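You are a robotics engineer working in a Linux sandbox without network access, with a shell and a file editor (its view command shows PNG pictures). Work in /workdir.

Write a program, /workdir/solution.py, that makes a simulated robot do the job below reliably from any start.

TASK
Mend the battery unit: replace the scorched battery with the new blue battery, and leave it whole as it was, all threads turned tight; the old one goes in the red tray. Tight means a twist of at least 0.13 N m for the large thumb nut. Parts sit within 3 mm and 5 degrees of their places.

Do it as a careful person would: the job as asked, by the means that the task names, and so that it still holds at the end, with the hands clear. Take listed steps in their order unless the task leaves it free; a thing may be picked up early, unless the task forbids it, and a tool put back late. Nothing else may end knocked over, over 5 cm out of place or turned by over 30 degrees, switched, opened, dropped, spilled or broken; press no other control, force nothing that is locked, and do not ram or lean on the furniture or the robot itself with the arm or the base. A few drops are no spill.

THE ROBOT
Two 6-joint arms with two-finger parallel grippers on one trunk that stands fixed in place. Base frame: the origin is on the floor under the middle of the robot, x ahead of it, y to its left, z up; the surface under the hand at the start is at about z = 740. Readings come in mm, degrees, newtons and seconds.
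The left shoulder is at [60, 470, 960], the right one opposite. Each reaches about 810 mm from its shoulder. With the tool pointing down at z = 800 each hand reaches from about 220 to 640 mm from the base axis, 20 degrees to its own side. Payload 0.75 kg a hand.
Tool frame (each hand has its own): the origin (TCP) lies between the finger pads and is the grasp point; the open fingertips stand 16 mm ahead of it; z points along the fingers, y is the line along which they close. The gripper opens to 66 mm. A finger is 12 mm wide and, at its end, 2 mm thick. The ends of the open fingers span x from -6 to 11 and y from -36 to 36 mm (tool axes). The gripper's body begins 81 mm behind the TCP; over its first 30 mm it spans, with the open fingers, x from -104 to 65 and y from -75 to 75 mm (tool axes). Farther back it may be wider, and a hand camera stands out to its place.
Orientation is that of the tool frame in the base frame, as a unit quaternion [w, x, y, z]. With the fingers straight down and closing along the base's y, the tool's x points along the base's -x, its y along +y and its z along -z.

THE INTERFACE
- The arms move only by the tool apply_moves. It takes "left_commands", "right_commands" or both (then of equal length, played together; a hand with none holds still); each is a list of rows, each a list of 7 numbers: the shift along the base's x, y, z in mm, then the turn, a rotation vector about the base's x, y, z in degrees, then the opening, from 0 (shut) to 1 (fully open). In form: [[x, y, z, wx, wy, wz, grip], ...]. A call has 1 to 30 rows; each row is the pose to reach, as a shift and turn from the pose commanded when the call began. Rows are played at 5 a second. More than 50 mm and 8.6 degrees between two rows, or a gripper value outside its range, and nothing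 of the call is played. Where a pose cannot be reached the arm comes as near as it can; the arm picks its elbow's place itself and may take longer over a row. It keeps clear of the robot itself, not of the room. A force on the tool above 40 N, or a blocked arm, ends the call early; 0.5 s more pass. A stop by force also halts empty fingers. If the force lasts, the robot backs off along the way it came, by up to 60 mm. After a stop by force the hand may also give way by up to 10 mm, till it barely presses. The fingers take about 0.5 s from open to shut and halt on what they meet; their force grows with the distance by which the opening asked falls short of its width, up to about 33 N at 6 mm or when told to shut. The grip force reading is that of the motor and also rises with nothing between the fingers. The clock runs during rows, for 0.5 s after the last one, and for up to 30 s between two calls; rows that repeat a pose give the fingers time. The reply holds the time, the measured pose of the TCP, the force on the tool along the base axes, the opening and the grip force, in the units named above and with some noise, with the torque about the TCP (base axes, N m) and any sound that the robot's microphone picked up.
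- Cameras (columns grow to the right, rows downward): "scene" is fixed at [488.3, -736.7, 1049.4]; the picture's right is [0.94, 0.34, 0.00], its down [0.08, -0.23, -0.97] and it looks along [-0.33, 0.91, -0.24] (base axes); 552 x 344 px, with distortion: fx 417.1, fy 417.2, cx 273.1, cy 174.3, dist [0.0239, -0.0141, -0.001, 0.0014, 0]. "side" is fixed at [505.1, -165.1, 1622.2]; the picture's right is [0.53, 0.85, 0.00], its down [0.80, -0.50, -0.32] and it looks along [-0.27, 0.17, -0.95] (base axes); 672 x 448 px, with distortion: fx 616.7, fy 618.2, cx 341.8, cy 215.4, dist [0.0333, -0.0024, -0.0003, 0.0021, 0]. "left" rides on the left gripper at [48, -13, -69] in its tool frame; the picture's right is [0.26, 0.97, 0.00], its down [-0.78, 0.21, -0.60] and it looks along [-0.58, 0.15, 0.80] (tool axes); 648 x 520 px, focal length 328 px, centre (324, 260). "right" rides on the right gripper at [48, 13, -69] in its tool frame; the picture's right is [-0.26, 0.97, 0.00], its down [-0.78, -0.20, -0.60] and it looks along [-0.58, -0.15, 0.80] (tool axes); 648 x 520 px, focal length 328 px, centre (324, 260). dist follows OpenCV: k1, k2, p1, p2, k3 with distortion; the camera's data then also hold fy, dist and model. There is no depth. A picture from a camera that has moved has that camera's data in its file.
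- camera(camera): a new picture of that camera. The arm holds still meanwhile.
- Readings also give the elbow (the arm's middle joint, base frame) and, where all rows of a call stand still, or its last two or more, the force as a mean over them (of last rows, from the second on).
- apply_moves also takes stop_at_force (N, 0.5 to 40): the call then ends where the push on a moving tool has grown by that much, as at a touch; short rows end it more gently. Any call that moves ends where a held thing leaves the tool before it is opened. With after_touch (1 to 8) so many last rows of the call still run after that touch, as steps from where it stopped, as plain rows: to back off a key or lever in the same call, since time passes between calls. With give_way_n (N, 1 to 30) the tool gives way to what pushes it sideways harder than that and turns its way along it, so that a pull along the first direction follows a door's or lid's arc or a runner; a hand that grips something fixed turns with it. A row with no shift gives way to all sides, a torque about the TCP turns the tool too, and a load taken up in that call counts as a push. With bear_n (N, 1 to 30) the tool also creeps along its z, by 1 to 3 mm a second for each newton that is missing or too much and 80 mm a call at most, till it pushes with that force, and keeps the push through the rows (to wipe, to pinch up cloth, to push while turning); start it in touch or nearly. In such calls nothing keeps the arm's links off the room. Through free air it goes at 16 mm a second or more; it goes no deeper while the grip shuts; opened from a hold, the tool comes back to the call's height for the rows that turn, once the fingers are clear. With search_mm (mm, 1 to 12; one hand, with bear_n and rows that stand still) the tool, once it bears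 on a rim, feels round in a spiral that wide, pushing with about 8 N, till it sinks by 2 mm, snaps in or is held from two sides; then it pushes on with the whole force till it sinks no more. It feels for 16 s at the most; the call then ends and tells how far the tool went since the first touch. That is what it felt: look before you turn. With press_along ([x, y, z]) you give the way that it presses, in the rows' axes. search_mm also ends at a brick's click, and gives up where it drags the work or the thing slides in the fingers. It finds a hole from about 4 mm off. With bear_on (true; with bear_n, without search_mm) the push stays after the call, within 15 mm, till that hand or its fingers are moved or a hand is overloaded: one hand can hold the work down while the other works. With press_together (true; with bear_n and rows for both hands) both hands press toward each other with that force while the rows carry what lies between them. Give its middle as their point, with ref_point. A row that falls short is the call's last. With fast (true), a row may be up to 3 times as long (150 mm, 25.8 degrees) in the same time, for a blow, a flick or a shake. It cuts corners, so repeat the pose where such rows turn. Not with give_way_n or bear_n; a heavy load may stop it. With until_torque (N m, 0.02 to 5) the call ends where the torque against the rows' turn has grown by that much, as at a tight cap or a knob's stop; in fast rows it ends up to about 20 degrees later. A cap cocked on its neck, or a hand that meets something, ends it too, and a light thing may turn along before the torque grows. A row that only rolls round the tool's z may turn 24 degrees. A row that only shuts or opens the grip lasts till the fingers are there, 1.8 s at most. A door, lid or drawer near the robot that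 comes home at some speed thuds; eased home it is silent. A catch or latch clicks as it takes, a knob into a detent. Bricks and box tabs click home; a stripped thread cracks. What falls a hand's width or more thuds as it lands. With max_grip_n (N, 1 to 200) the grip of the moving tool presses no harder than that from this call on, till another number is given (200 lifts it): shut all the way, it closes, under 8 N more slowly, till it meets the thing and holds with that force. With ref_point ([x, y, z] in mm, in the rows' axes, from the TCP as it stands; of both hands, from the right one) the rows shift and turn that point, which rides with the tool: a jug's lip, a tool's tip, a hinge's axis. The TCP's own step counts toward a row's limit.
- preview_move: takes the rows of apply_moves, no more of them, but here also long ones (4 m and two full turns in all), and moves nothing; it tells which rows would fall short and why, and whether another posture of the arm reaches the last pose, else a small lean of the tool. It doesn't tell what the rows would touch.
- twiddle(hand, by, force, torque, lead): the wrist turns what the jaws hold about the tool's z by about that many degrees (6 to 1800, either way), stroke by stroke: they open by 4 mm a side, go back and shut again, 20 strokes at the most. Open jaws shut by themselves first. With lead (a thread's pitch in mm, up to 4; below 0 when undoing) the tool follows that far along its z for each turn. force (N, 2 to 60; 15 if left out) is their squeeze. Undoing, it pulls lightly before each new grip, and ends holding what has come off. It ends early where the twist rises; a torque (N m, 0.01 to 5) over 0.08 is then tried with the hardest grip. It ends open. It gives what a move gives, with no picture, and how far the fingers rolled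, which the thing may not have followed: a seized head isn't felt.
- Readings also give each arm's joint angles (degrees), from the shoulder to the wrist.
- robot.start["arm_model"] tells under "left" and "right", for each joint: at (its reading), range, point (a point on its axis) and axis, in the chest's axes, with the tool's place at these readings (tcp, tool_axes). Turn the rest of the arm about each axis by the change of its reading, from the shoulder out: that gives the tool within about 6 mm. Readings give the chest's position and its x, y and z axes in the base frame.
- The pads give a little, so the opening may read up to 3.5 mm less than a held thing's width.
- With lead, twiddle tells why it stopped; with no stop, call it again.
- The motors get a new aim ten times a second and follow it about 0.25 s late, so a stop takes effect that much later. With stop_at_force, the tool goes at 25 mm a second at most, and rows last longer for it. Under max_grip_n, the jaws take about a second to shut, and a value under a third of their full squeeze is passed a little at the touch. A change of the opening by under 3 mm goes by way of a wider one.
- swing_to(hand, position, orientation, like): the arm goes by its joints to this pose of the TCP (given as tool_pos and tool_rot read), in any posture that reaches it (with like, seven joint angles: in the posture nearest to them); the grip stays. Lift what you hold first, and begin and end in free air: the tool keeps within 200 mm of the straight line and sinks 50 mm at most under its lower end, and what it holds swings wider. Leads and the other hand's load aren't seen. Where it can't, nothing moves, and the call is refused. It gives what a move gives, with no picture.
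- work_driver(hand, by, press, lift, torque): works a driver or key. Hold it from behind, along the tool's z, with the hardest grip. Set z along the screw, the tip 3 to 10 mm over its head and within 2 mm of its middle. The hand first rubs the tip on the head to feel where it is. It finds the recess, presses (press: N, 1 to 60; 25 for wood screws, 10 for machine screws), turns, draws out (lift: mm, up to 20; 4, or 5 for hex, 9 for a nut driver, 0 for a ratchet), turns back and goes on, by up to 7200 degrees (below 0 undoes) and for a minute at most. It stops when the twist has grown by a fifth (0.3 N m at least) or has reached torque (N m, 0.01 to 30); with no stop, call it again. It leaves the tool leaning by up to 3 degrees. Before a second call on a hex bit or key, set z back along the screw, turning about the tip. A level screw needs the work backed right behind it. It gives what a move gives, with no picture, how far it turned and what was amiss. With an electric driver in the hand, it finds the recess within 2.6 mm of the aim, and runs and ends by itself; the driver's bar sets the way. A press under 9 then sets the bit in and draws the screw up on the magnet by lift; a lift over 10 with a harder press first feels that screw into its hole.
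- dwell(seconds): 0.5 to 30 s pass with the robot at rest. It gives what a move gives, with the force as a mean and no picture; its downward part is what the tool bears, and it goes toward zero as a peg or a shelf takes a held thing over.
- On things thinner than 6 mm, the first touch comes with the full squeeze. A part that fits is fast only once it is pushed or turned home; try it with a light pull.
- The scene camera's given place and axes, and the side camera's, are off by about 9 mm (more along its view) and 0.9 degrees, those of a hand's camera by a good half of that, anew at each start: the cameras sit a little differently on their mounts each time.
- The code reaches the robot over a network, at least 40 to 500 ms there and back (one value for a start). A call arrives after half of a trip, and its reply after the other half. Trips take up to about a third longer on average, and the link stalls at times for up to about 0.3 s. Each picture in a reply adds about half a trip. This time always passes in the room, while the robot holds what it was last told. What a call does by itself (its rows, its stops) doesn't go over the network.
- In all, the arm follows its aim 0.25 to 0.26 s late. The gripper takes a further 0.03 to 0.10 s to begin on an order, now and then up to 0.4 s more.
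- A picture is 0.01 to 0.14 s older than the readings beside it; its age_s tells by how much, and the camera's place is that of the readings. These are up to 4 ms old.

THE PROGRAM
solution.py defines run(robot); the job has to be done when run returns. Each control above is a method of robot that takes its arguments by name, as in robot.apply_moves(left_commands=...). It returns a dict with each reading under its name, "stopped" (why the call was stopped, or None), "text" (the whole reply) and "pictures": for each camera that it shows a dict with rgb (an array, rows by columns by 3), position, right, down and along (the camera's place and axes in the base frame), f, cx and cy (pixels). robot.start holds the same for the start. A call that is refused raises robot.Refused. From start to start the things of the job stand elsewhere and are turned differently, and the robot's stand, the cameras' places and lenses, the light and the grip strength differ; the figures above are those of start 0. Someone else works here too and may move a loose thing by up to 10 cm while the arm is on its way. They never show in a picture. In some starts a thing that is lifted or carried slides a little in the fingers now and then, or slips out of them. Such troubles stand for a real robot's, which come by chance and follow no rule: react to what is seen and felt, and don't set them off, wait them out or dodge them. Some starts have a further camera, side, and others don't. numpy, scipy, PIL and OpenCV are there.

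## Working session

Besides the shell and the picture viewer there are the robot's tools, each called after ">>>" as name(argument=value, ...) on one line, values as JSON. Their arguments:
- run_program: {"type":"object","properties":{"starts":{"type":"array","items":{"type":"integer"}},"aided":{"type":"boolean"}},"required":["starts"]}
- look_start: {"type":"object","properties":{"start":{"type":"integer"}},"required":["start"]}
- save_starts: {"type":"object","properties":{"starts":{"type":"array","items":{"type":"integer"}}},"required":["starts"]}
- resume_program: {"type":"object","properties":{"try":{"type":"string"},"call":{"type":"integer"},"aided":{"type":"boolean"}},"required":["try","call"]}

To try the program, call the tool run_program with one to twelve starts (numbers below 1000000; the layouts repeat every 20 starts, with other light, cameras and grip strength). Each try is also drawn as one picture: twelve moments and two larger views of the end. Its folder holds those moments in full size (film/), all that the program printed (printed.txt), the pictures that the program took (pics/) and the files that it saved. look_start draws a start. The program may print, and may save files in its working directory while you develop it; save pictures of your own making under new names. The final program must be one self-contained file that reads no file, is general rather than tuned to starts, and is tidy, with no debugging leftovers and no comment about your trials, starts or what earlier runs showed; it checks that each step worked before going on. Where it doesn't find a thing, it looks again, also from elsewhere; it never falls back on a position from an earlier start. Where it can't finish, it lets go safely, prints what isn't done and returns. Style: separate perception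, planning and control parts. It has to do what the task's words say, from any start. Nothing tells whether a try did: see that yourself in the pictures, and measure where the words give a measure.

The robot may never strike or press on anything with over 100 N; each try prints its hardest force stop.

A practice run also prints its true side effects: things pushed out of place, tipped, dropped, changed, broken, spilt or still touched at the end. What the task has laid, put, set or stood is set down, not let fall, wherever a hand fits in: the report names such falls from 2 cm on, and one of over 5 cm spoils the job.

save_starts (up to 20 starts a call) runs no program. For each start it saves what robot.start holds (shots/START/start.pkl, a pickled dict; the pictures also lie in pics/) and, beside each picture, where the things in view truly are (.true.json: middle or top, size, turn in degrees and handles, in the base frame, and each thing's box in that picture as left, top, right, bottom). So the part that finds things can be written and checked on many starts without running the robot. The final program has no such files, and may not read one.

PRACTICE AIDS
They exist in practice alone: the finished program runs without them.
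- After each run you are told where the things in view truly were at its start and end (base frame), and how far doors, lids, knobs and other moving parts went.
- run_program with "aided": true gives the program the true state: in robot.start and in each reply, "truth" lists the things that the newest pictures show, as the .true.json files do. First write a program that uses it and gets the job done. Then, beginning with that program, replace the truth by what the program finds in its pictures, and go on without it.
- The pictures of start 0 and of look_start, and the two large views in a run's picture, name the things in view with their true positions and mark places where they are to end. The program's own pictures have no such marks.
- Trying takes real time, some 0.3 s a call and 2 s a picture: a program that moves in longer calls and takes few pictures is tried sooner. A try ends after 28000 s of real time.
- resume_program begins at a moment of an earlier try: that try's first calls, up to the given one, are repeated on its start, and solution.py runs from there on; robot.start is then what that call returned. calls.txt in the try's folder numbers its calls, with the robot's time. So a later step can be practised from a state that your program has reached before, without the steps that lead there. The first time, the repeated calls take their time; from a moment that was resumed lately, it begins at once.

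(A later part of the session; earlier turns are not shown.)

```bash
cd /workdir; ls -la . src tools tests runs view 2>/dev/null; wc -l src/*
```

```text
.:
total 68
drwxr-xr-x 10 agent agent  4096 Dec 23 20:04 .
drwxr-xr-x 22 root  root   4096 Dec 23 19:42 ..
drwxr-xr-x  2 agent agent  4096 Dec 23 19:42 pics
drwxr-xr-x  9 agent agent  4096 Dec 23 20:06 runs
drwxr-xr-x 22 agent agent  4096 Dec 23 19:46 shots
-rw-r--r--  1 agent agent 27074 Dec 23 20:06 solution.py
drwxr-xr-x  2 agent agent  4096 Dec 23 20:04 src
drwxr-xr-x  3 agent agent  4096 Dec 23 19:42 start0
drwxr-xr-x  2 agent agent  4096 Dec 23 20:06 tests
drwxr-xr-x  3 agent agent  4096 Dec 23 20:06 tools
drwxr-xr-x  2 agent agent  4096 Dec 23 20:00 view

runs:
total 36
drwxr-xr-x  9 agent agent 4096 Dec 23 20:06 .
drwxr-xr-x 10 agent agent 4096 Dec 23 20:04 ..
drwxr-xr-x  4 agent agent 4096 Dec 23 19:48 002_start0
drwxr-xr-x  4 agent agent 4096 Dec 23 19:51 003_start0
drwxr-xr-x  4 agent agent 4096 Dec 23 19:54 004_start0
drwxr-xr-x  4 agent agent 4096 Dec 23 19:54 004_start20
drwxr-xr-x  4 agent agent 4096 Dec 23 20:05 005_start4
drwxr-xr-x  4 agent agent 4096 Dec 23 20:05 005_start5
drwxr-xr-x  4 agent agent 4096 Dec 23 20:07 006_start5

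src:
total 44
drwxr-xr-x  2 agent agent 4096 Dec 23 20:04 .
drwxr-xr-x 10 agent agent 4096 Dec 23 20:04 ..
-rw-r--r--  1 agent agent 2566 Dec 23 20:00 a_geometry.py
-rw-r--r--  1 agent agent 1118 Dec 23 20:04 b_shapes.py
-rw-r--r--  1 agent agent 8239 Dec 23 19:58 c_view.py
-rw-r--r--  1 agent agent 3749 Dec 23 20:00 d_fit.py
-rw-r--r--  1 agent agent 2728 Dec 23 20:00 e_models.py
-rw-r--r--  1 agent agent 7753 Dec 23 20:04 k_arm.py

tests:
total 16
drwxr-xr-x  2 agent agent 4096 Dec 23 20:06 .
drwxr-xr-x 10 agent agent 4096 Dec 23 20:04 ..
-rw-r--r--  1 agent agent  967 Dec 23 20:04 t1.py
-rw-r--r--  1 agent agent  695 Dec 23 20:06 t2.py

tools:
total 68
drwxr-xr-x  3 agent agent 4096 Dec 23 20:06 .
drwxr-xr-x 10 agent agent 4096 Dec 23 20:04 ..
drwxr-xr-x  2 agent agent 4096 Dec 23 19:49 __pycache__
-rw-r--r--  1 agent agent  548 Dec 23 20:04 build.py
-rw-r--r--  1 agent agent  971 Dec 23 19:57 dev.py
-rw-r--r--  1 agent agent  594 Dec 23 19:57 fingers0.py
-rw-r--r--  1 agent agent 3772 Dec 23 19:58 fingers1.py
-rw-r--r--  1 agent agent 3020 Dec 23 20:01 geo1.py
-rw-r--r--  1 agent agent 1983 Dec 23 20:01 geo2.py
-rw-r--r--  1 agent agent 1184 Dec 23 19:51 kin.py
-rw-r--r--  1 agent agent  723 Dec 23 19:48 mont.py
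-rw-r--r--  1 agent agent  629 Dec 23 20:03 ortho.py
-rw-r--r--  1 agent agent 1100 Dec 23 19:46 ov.py
-rw-r--r--  1 agent agent  676 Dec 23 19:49 rec.py
-rw-r--r--  1 agent agent  777 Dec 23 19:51 sysid.py
-rw-r--r--  1 agent agent 1252 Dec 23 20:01 sysid2.py
-rw-r--r--  1 agent agent  699 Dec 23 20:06 sysid3.py

view:
total 25676
drwxr-xr-x  2 agent agent     4096 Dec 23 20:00 .
drwxr-xr-x 10 agent agent     4096 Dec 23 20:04 ..
-rw-r--r--  1 agent agent   320865 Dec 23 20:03 a.jpg
-rw-r--r--  1 agent agent  1582816 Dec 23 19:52 a.png
-rw-r--r--  1 agent agent  1047585 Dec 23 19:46 all_left.jpg
-rw-r--r--  1 agent agent  1067109 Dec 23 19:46 all_right.jpg
-rw-r--r--  1 agent agent   970479 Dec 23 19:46 all_scene.jpg
-rw-r--r--  1 agent agent  1046681 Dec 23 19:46 all_side.jpg
-rw-r--r--  1 agent agent     3779 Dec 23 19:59 fingers.pkl
-rw-r--r--  1 agent agent 20232574 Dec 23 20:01 geo.pkl
   89 src/a_geometry.py
   32 src/b_shapes.py
  178 src/c_view.py
   85 src/d_fit.py
   61 src/e_models.py
  172 src/k_arm.py
  617 total
```

```bash
cd /workdir; cat src/a_geometry.py src/b_shapes.py src/c_view.py
```

```text
"""Mend the battery unit: take off the thumb nut and the clamp bar, swap the scorched battery
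for the new one, then put the bar back and turn the nut tight.

Lengths are in mm and angles in degrees; a pose is a 4 x 4 matrix.  The arms are soft and their
readings are some degrees off, so every grasp and every fit is aimed with the hand's own camera.
"""
import cv2
import numpy as np
from scipy.spatial import ConvexHull
from scipy.spatial.transform import Rotation


# ======================================================================================
# Geometry
# ======================================================================================

def turn(vector):
    """Rotation matrix of a rotation vector."""
    return cv2.Rodrigues(np.radians(np.array(vector, float)))[0]


def turn_vector(matrix):
    return Rotation.from_matrix(matrix[:3, :3]).as_rotvec(degrees=True)


def pose(position=(0, 0, 0), rotation=np.eye(3)):
    result = np.eye(4)
    result[:3, :3], result[:3, 3] = rotation, position
    return result


def level_pose(x, y, z, yaw=0.0):
    return pose((x, y, z), turn((0, 0, yaw)))


def inverse(p):
    return pose(-p[:3, :3].T @ p[:3, 3], p[:3, :3].T)


def carry(p, points):
    """Points of the frame p, in the frame that p is given in."""
    return np.asarray(points, float) @ p[:3, :3].T + p[:3, 3]


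def nudged(p, step):
    """The pose after a shift and a turn (six numbers) along its own axes."""
    return p @ pose(step[:3], turn(step[3:]))


def offset(start, end):
    """The step that takes start to end by nudged()."""
    between = inverse(start) @ end
    return np.r_[between[:3, 3], turn_vector(between)]


def moved(p, step):
    """The pose after a shift and a turn about its origin along the outer axes."""
    return pose(p[:3, 3] + step[:3], turn(step[3:]) @ p[:3, :3])


def motion(start, end):
    """The step that takes start to end by moved()."""
    return np.r_[end[:3, 3] - start[:3, 3], turn_vector(end[:3, :3] @ start[:3, :3].T)]


def raised(p, height):
    return pose((0, 0, height)) @ p


def yaw_of(p):
    return np.degrees(np.arctan2(p[1, 0], p[0, 0]))


def tilt_of(p):
    """Angle between the frame's z and the vertical line."""
    return np.degrees(np.arccos(min(1.0, abs(p[2, 2]))))


def unit(vectors):
    vectors = np.asarray(vectors, float)
    return vectors / np.maximum(np.linalg.norm(vectors, axis=-1, keepdims=True), 1e-9)


def length(vector):
    return float(np.linalg.norm(vector))


def wrap(angle, period=360.0):
    return (angle + period / 2) % period - period / 2


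# ======================================================================================
# What the parts and the hands measure
# ======================================================================================

BENCH = 740.0

# The case's frame lies on the bench under the stud, y along the bar.
CASE_HALF = np.array([50.05, 76.15, 11.8])
CASE_ROUNDING = 1.6
DECK = 23.6
CASE_SCREW = np.array([44.0, 70.0, 24.5])
POCKET_Y = 34.0
POCKET_HALF = np.array([34.8, 19.3])
POCKET_FLOOR = 14.0
STUD_TOP, STUD_RADIUS = 50.0, 3.0
PIN_Y, PIN_TOP, PIN_RADIUS = 66.0, 41.0, 2.0

# The frames of the loose parts lie in their middles.
BATTERY_HALF = np.array([34.0, 18.5, 9.5])
BATTERY_ROUNDING = 6.1
LABEL_HALF = np.array([25.2, 11.1])
BAR_HALF = np.array([14.0, 74.0, 5.0])
BAR_HOLE, BAR_END_HOLE = 3.5, 2.85
NUT_RADIUS, NUT_HALF_HEIGHT, NUT_HOLE = 12.1, 6.0, 3.0
TRAY_HALF = np.array([62.5, 52.5, 13.0])

# A finger's tip in the tool frame, and how the finger widens behind it, per mm.
TIP_Z, TIP_X, TIP_THICKNESS = 16.0, (-1.97, 7.76), 2.17
FLARE_X, FLARE_INNER, FLARE_OUTER = (-0.36, 0.205), 0.1, 0.432
FULL_GAP = 66.0


# ======================================================================================
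# Perception: pictures and outlines
# ======================================================================================

# Colour mixes in which a surface stands out from what lies around it.
TONES = {
    "yellow": (0.5, 0.5, -1.0),
    "blue": (-0.7, -0.3, 1.0),
    "brown": (1.4, 0.0, -1.4),
    "red": (1.0, -0.5, -0.5),
    "dark": (-0.33, -0.34, -0.33),
    "light": (0.5, 0.5, 0.0),
}


class View:
    """One picture, white-balanced on the bench, with its lens."""

    def __init__(self, picture):
        rgb = np.ascontiguousarray(picture["rgb"], dtype=np.float32)
        self.rgb = rgb / self._white(rgb)
        self.height, self.width = rgb.shape[:2]
        self.focal = np.array([picture["f"], picture.get("fy", picture["f"])], float)
        self.centre = np.array([picture["cx"], picture["cy"]], float) - 0.5
        self.distortion = np.array(picture.get("dist", np.zeros(5)), float)
        axes = np.array([picture["right"], picture["down"], picture["along"]], float).T
        self.stated_pose = pose(picture["position"], Rotation.from_matrix(axes).as_matrix())

    @staticmethod
    def _white(rgb):
        pixels = rgb[::4, ::4].reshape(-1, 3)
        top, low = pixels.max(1), pixels.min(1)
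        pale = pixels[(low > 0.6 * top) & (top > 50)]
        if len(pale) < 200:
            return np.full(3, 200.0, np.float32)
        brightness = pale.sum(1)
        return pale[brightness >= np.percentile(brightness, 50)].mean(0)

    def project(self, points):
        """Pixels of points given in the camera's frame."""
        flat = points[..., :2] / np.maximum(points[..., 2:], 1.0)
        if self.distortion.any():
            k1, k2, p1, p2, k3 = self.distortion
            x, y = np.clip(flat[..., 0], -2, 2), np.clip(flat[..., 1], -2, 2)
            r2 = x * x + y * y
            radial = 1 + r2 * (k1 + r2 * (k2 + r2 * k3))
            flat = np.stack([x * radial + 2 * p1 * x * y + p2 * (r2 + 2 * x * x),
                             y * radial + 2 * p2 * x * y + p1 * (r2 + 2 * y * y)], -1)
        return flat * self.focal + self.centre

    def rays(self, pixels):
        """Directions in the camera's frame of the given pixels."""
        flat = (np.asarray(pixels, float).reshape(-1, 2) - self.centre) / self.focal
        if self.distortion.any():
            flat = cv2.undistortPoints(flat[:, None], np.eye(3), self.distortion)[:, 0]
        return np.c_[flat, np.ones(len(flat))]

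    def contains(self, pixels, margin=0.0):
        return ((pixels[..., 0] >= margin) & (pixels[..., 0] <= self.width - 1 - margin)
                & (pixels[..., 1] >= margin) & (pixels[..., 1] <= self.height - 1 - margin))

    def sample(self, pixels, image=None):
        """Colours at a rows x columns x 2 array of pixels."""
        return cv2.remap(self.rgb if image is None else image, pixels.astype(np.float32), None,
                         cv2.INTER_LINEAR, borderMode=cv2.BORDER_REPLICATE)


class Outline:
    """Points on the edges of a body: each with the edge's direction, the way out of the
    surface, the tone of that surface and how far the edge is trusted."""

    def __init__(self, points=(), along=(), out=(), tone=(0, 0, 0), trust=1.0):
        self.points = np.array(points, float).reshape(-1, 3)
        shape = self.points.shape
        self.along = np.broadcast_to(np.reshape(along, (-1, 3)), shape)
        self.out = np.broadcast_to(np.reshape(out, (-1, 3)), shape)
        self.tone = np.broadcast_to(TONES[tone] if isinstance(tone, str) else tone, shape)
        self.trust = np.broadcast_to(trust, shape[:1])

    def __len__(self):
        return len(self.points)

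    def __getitem__(self, chosen):
        return Outline(self.points[chosen], self.along[chosen], self.out[chosen],
                       self.tone[chosen], self.trust[chosen])

    def placed(self, p, trust=1.0):
        return Outline(carry(p, self.points), self.along @ p[:3, :3].T, self.out @ p[:3, :3].T,
                       self.tone, self.trust * trust)

    @staticmethod
    def joined(parts):
        parts = list(parts) + [Outline()]
        return Outline(*(np.concatenate([getattr(part, name) for part in parts])
                         for name in ("points", "along", "out", "tone", "trust")))


def line_outline(start, end, out, tone, trust=1.0, spacing=2.0):
    start, end = np.array(start, float), np.array(end, float)
    count = max(2, int(length(end - start) / spacing))
    share = (np.arange(count) + 0.5) / count
    return Outline(start + share[:, None] * (end - start), unit(end - start), out, tone, trust)


def ring_outline(centre, radius, tone, trust=1.0, count=16):
    """A level circle whose inside has the tone."""
    angles = np.arange(count) * 2 * np.pi / count
    out = np.c_[np.cos(angles), np.sin(angles), np.zeros(count)]
    return Outline(centre + radius * out, np.cross((0, 0, 1), out), out, tone, trust)


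def rectangle_outline(centre, half, tone, trust=1.0, corner=1.0):
    """A level rectangle whose inside has the tone."""
    parts = []
    for axis in (0, 1):
        run = np.eye(3)[1 - axis] * (half[1 - axis] - corner)
        for sign in (-1, 1):
            out = np.eye(3)[axis] * sign
            middle = centre + out * half[axis]
            parts.append(line_outline(middle - run, middle + run, out, tone, trust))
    return Outline.joined(parts)


def box_outline(eye, half, rounding, tone, trust=1.0, foot_trust=1.0):
    """The contour of a box with rounded edges around the origin, as seen from the eye."""
    core = np.array(half, float) - rounding
    parts = []
    for axis in range(3):
        a, b = (axis + 1) % 3, (axis + 2) % 3
        run = np.eye(3)[axis] * max(core[axis] - 0.7, 0.5)
        for sign_a, sign_b in ((-1, -1), (-1, 1), (1, -1), (1, 1)):
            if (eye[a] * sign_a > half[a]) == (eye[b] * sign_b > half[b]):
                continue
            middle = np.zeros(3)
            middle[a], middle[b] = sign_a * core[a], sign_b * core[b]
            out = unit(np.cross(run, eye - middle))
            out *= np.sign(out @ middle)
            weight = trust * (foot_trust if middle[2] < 0 else 1.0)
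            if weight > 0:
                edge = middle + rounding * out
                parts.append(line_outline(edge - run, edge + run, out, tone, weight))
    return Outline.joined(parts)


def image_normals(view, outline):
    """Pixels of an outline given in the camera's frame, and its outward normals there."""
    pixels = view.project(outline.points)
    run = unit(view.project(outline.points + 0.2 * outline.along) - pixels)
    normals = np.c_[run[:, 1], -run[:, 0]]
    outward = view.project(outline.points + 0.2 * outline.out) - pixels
    return pixels, normals * np.sign((normals * outward).sum(1))[:, None]


def find_edges(view, pixels, normals, tones, reach):
    """Search across each edge for the step in tone.  Returns how many pixels farther out it
    lies and how clear it is (0 to 1)."""
    steps = np.arange(-reach - 2, reach + 2.01, 0.5)
    across = pixels[:, None] + normals[:, None] * steps[:, None]
    sideways = np.c_[-normals[:, 1], normals[:, 0]][:, None]
    colours = sum(view.sample(across + shift * sideways) for shift in (-1.0, 0.0, 1.0)) / 3
    profile = cv2.GaussianBlur(np.einsum("nsc,nc->ns", colours, tones), (7, 1), 1.2)
    fall = profile[:, :-6] - profile[:, 6:]
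    brightness = np.maximum(colours[:, :-6].max(2), colours[:, 6:].max(2))
    steps = steps[3:-3]
    contrast = fall / (brightness + 0.3)
    best = np.argmax(contrast * np.exp(-0.5 * (steps / (0.9 * reach + 0.5)) ** 2), 1)
    rows = np.arange(len(best))
    for _ in range(3):
        best = np.clip(best, 1, len(steps) - 2)
        best += np.argmax(fall[rows[:, None], best[:, None] + (-1, 0, 1)], 1) - 1
    inside = (best > 0) & (best < len(steps) - 1)
    best = np.clip(best, 1, len(steps) - 2)
    before, peak, after = (fall[rows, best + k] for k in (-1, 0, 1))
    fine = np.clip(0.5 * (after - before) / np.maximum(2 * peak - before - after, 1e-6), -1, 1)
    clarity = np.clip((contrast[rows, best] - 0.035) / 0.12, 0, 1) * inside
    return steps[best] + 0.5 * fine, clarity
```

```bash
cd /workdir; cat src/d_fit.py src/e_models.py src/k_arm.py
```

```text
class Solid:
    """A convex body, given by its faces; it hides what lies behind it."""

    def __init__(self, normals, distances):
        self.normals, self.distances = unit(normals), np.array(distances, float)

    @staticmethod
    def box(half):
        return Solid(np.r_[np.eye(3), -np.eye(3)], np.r_[half, half])

    @staticmethod
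    def disc(radius, half_height):
        rim = ring_outline(np.zeros(3), 1.0, "dark", count=12).out
        return Solid(np.r_[rim, [(0, 0, 1), (0, 0, -1)]], [radius] * 12 + [half_height] * 2)

    @staticmethod
    def hull(points):
        faces = ConvexHull(points).equations
        return Solid(faces[:, :3], -faces[:, 3])

    def placed(self, p):
        normals = self.normals @ p[:3, :3].T
        return Solid(normals, self.distances + normals @ p[:3, 3])

    def hides(self, eye, points, margin=0.8):
        room = self.distances + margin - self.normals @ eye
        rate = (points - eye) @ self.normals.T
        crossing = room / np.where(np.abs(rate) < 1e-9, 1e-9, rate)
        enters = np.where(rate < 0, crossing, 0.0).max(1)
        leaves = np.where(rate >= 0, crossing, 1.0).min(1)
        return np.maximum(enters, 0.0) < np.minimum(leaves, 1.0)


def in_sight(outline, eye, solids):
    seen = np.ones(len(outline), bool)
    for solid in solids:
        seen &= ~solid.hides(eye, outline.points)
    return outline[seen]


class Fit:
    """Result of align(): the shift that makes the model fit, with its quality."""

    def __init__(self, shift, support, points, spread):
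        self.shift = shift
        self.support = support    # share of the visible outline that lies on edges
        self.points = points      # number of outline points on edges
        self.spread = spread      # covariance along the pivot's axes


def align(view, camera, outline_from, pivot, leeway, reaches=(10, 6, 4, 3, 2)):
    """Move a model until its outline lies on the picture's edges.

    outline_from(shift) gives the visible outline of the model when moved by shift.  The model
    moves and turns about the pivot, by about the leeway (six standard deviations)."""
    prior = np.diag(1.0 / np.square(leeway))
    step, to_camera = np.zeros(6), inverse(camera)
    support, points, information = 0.0, 0, prior
    for reach in reaches:
        frame = nudged(pivot, step)
        outline = outline_from(frame @ inverse(pivot)).placed(to_camera)
        outline = outline[(outline.points[:, 2] > 20) & view.contains(view.project(outline.points), 4)]
        if len(outline) < 5:
            return Fit(np.eye(4), 0.0, 0, np.linalg.inv(prior))
        pixels, normals = image_normals(view, outline)
        distance, clarity = find_edges(view, pixels, normals, outline.tone, reach)
        targets = pixels + distance[:, None] * normals
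        local = carry(inverse(to_camera @ frame), outline.points)

        def misses(trial):
            seen = view.project(carry(to_camera @ nudged(pivot, trial), local))
            return ((seen - targets) * normals).sum(1)

        miss = misses(step)
        slope = np.stack([(misses(step + 0.01 * e) - miss) / 0.01 for e in np.eye(6)], 1)
        for scale in np.geomspace(reach, max(0.6, reach / 4), 5):
            weight = 0.5 * clarity * outline.trust / (1 + (miss / scale) ** 2) ** 2
            information = slope.T @ (slope * weight[:, None]) + prior
            step = step - np.linalg.solve(information, slope.T @ (weight * miss) + prior @ step)
            miss = misses(step)
        on_edge = (np.abs(miss) < 1.2) & (clarity > 0.3)
        support, points = float(outline.trust @ on_edge / outline.trust.sum()), int(on_edge.sum())
    return Fit(nudged(pivot, step) @ inverse(pivot), support, points, np.linalg.inv(information))


# ======================================================================================
# Perception: models of the parts and of the fingers
# ======================================================================================

def finger_corner(side, gap, back, near, outer):
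    """A corner of a finger's cross-section, so far back from its tip."""
    y = gap / 2 + (TIP_THICKNESS + FLARE_OUTER * back if outer else FLARE_INNER * back)
    return np.array([TIP_X[near] + FLARE_X[near] * back, side * y, TIP_Z - back])


def finger_outline(gap):
    parts = []
    for side in (-1, 1):
        corner = lambda back, near, outer: finger_corner(side, gap, back, near, outer)
        parts += [line_outline(corner(2, 1, 1), corner(32, 1, 1), (1, 0.2 * side, 0), "dark"),
                  line_outline(corner(2, 0, 0), corner(50, 0, 0), (-1, -side, 0), "dark"),
                  line_outline(corner(0, 0, 0) + (1, 0, 0), corner(0, 1, 0) - (1, 0, 0),
                               (0, -side, 0.3), "dark", spacing=1.0)]
    return Outline.joined(parts)


def finger_solids(gap):
    solids = []
    for side in (-1, 1):
        blade = [finger_corner(side, gap, back, near, outer)
                 for back in (0, 60) for near in (0, 1) for outer in (0, 1)]
        knuckle = [(x, side * (gap / 2 + y), z) for y in (3, 24)
                   for x, z in ((15, -22), (28, -42), (33, -62), (-20, -22), (-25, -62))]
        solids += [Solid.hull(blade), Solid.hull(knuckle)]
    return solids


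def case_outline(eye):
    middle = np.array([0, 0, DECK - CASE_HALF[2]])
    parts = [box_outline(eye - middle, CASE_HALF, CASE_ROUNDING, "dark", foot_trust=0.0).placed(pose(middle))]
    for side in (-1, 1):
        parts.append(rectangle_outline(np.array([0, side * POCKET_Y, DECK]), POCKET_HALF, "dark", 0.3))
    return Outline.joined(parts)


def battery_outline(eye, tone):
    parts = [box_outline(eye, BATTERY_HALF, BATTERY_ROUNDING, tone, foot_trust=0.3)]
    if eye[2] > BATTERY_HALF[2]:
        parts.append(rectangle_outline(np.array([0, 0, BATTERY_HALF[2]]), LABEL_HALF, "light"))
    return Outline.joined(parts)


def bar_outline(eye):
    parts = [box_outline(eye, BAR_HALF, 0.0, "yellow", foot_trust=0.7)]
    top = BAR_HALF[2] * np.sign(eye[2])
    for y, radius in ((-PIN_Y, BAR_END_HOLE), (0, BAR_HOLE), (PIN_Y, BAR_END_HOLE)):
        parts.append(ring_outline(np.array([0, y, top]), radius, -np.array(TONES["yellow"]), count=10))
    return Outline.joined(parts)


def nut_outline(eye):
    top = np.array([0, 0, NUT_HALF_HEIGHT * np.sign(eye[2])])
    rim = ring_outline(top, NUT_RADIUS, -np.array(TONES["yellow"]), count=36)
    return Outline.joined([rim, ring_outline(top, NUT_HOLE, "dark", count=12)])


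# ======================================================================================
# Control: the arms
# ======================================================================================

class Kinematics:
    """The six moving joints of one arm."""

    def __init__(self, start, side):
        model = start["arm_model"][side]
        chest = pose(start["chest position"], np.array(start["chest axes"], float).T)
        self.moving = [i for i, (low, high) in enumerate(model["range"]) if high > low]
        self.home = np.array(model["at"], float)[self.moving]
        self.limits = np.array(model["range"], float)[self.moving]
        self.points = carry(chest, np.array(model["point"])[self.moving])
        self.axes = unit(np.array(model["axis"])[self.moving] @ chest[:3, :3].T)
        self.tool = chest @ pose(model["tcp"], Rotation.from_matrix(np.array(model["tool_axes"]).T).as_matrix())
        self.shoulder = self.points[1]
        self.span = length(self.points[2] - self.points[1]) + length(self.points[4] - self.points[2])
        self.hand_length = length(self.tool[:3, 3] - self.points[4])

    def forward(self, joints):
        """The tool's pose, and its motion per degree of each joint."""
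        link, axes, points = np.eye(4), [], []
        for axis, point, angle in zip(self.axes, self.points, joints - self.home):
            axes.append(link[:3, :3] @ axis)
            points.append(carry(link, point))
            rotation = turn(axis * angle)
            link = link @ pose(point - rotation @ point, rotation)
        tool = link @ self.tool
        axes = np.array(axes)
        return tool, np.r_[np.radians(np.cross(axes, tool[:3, 3] - points)).T, axes.T]

    def solve(self, tool, joints):
        """Joint angles near the given ones for the tool's pose, or as near it as they get."""
        scale = np.array([1, 1, 1, 3, 3, 3.0])
        for _ in range(40):
            reached, jacobian = self.forward(joints)
            a = jacobian * scale[:, None]
            step = np.linalg.solve(a.T @ a + 0.02 * np.eye(6), a.T @ (motion(reached, tool) * scale))
            joints = joints + step * min(1.0, 15 / max(np.abs(step).max(), 1e-9))
            joints[2] = max(joints[2], 8.0)
            if np.abs(step).max() < 0.005:
                break
        return joints

    def spare_reach(self, tool):
        """How much farther the arm could stretch when the tool has this pose."""
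        return self.span - length(tool[:3, 3] - self.hand_length * tool[:3, 2] - self.shoulder)


class Rig:
    """The link to the robot; keeps the newest readings."""

    def __init__(self, robot):
        self.robot, self.readings = robot, robot.start

    def call(self, control, **arguments):
        reply = getattr(self.robot, control)(**arguments)
        if "left_tool_pos" in reply:
            self.readings = reply
        return reply


class Arm:
    """One arm.  Friction makes each joint trail its aim, so the aim is led by that much."""

    TRAIL = np.array([0.12, 0.8, 0.47, 0.14, 0.22, 0.15])
    SCATTER = np.array([0.08, 0.12, 0.14, 0.08, 0.1, 0.1])
    MOUNTS = {"left": pose((47.7, -12.5, -67.9), turn((-31.2, -23.95, 72.45))),
              "right": pose((47.7, 12.5, -70.3), turn((-25.75, -33.35, 100.82)))}

    def __init__(self, rig, side):
        self.rig, self.side = rig, side
        self.kinematics = Kinematics(rig.robot.start, side)
        self.mount = self.MOUNTS[side]    # the camera in the tool frame
        self.error = np.zeros(6)          # true pose minus reading, as last seen
        self.lead = np.zeros(6)           # each joint's aim minus its angle
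        self.grip = 1.0

    def reading(self, name):
        return self.rig.readings[f"{self.side}_{name}"]

    @property
    def joints(self):
        return np.array(self.reading("joint angles"), float)[self.kinematics.moving]

    @property
    def gap(self):
        return float(self.reading("finger_gap"))

    @property
    def read_pose(self):
        return pose(self.reading("tool_pos"), self.kinematics.forward(self.joints)[0][:3, :3])

    @property
    def tool(self):
        return moved(self.read_pose, self.error)

    def _play(self, aims, **options):
        """Send joint aims as rows, and note how far the joints then trail."""
        start, lead = self.joints, self.lead
        origin = self.kinematics.forward(start + lead)[0]
        rows = [[*motion(origin, self.kinematics.forward(aim)[0]).tolist(), self.grip] for aim in aims]
        reply = self.rig.call("apply_moves", **{f"{self.side}_commands": rows}, **options)
        self.lead = np.clip(aims[-1] - self.joints, -1.3 * self.TRAIL, 1.3 * self.TRAIL)
        return reply

    def _led(self, path):
        """Aims that make the joints follow the path."""
        aims, lead, before = [], self.lead, self.joints
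        for joints in path:
            change = joints - before
            going = np.abs(change) > 0.06
            pulling = lead * np.sign(change) > 0.7 * self.TRAIL
            lead = np.where(going & ~pulling, np.sign(change) * self.TRAIL, lead)
            before = np.where(going, joints, before)
            aims.append(before + lead)
        return aims

    def _path(self, target, stride):
        """Joint angles along the straight line to the target."""
        k, start = self.kinematics, self.joints
        first = k.forward(start)[0]
        last = moved(first, motion(self.tool, target))
        end = k.solve(last, start)
        end[5] = wrap(end[5])
        count = int(max(length(last[:3, 3] - first[:3, 3]) / stride, np.abs(end - start)[3:].max() / 6)) + 1
        path = []
        for share in np.arange(1, count + 1) / count:
            between = start + share * (end - start)
            place = first[:3, 3] + share * (last[:3, 3] - first[:3, 3])
            path.append(k.solve(pose(place, k.forward(between)[0][:3, :3]), between))
        return path

    def travel(self, target, stride=25.0, **options):
        """Move in a straight line; returns why the move was stopped, or None."""
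        path = self._path(target, stride)
        for first in range(0, len(path), 29):
            aims = self._led(path[first:first + 29])
            stopped = self._play(aims + aims[-1:], **options)["stopped"]
            if stopped:
                return stopped
        return None

    def settle(self, target, tolerance, tries=8):
        """Close in on the target, each time with those joints that are worth moving."""
        tolerance = np.array(tolerance, float)
        choices = [np.flatnonzero([n >> j & 1 for j in range(6)]) for n in range(1, 64)]
        for _ in range(tries):
            miss = motion(self.tool, target) / tolerance
            if np.abs(miss).max() < 1:
                return True
            jacobian = self.kinematics.forward(self.joints)[1] / tolerance[:, None]
            best, change = np.inf, None
            for choice in choices:
                columns = jacobian[:, choice]
                step = np.linalg.solve(columns.T @ columns + 0.3 * np.eye(len(choice)), columns.T @ miss)
                cost = (np.sum((miss - columns @ step) ** 2) + 0.3 * step @ step
                        + np.sum((columns * self.SCATTER[choice]) ** 2))
                if cost < best and np.abs(step).min() > 0.06:
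                    best, change = cost, np.zeros(6)
                    change[choice] = step
            if change is None:
                break
            self._play(self._led([self.joints + change]))
        return np.abs(motion(self.tool, target) / tolerance).max() < 1

    def set_grip(self, opening, **options):
        self.grip = float(np.clip(opening, 0.0, 1.0))
        return self._play([self.joints + self.lead] * 2, **options)
```

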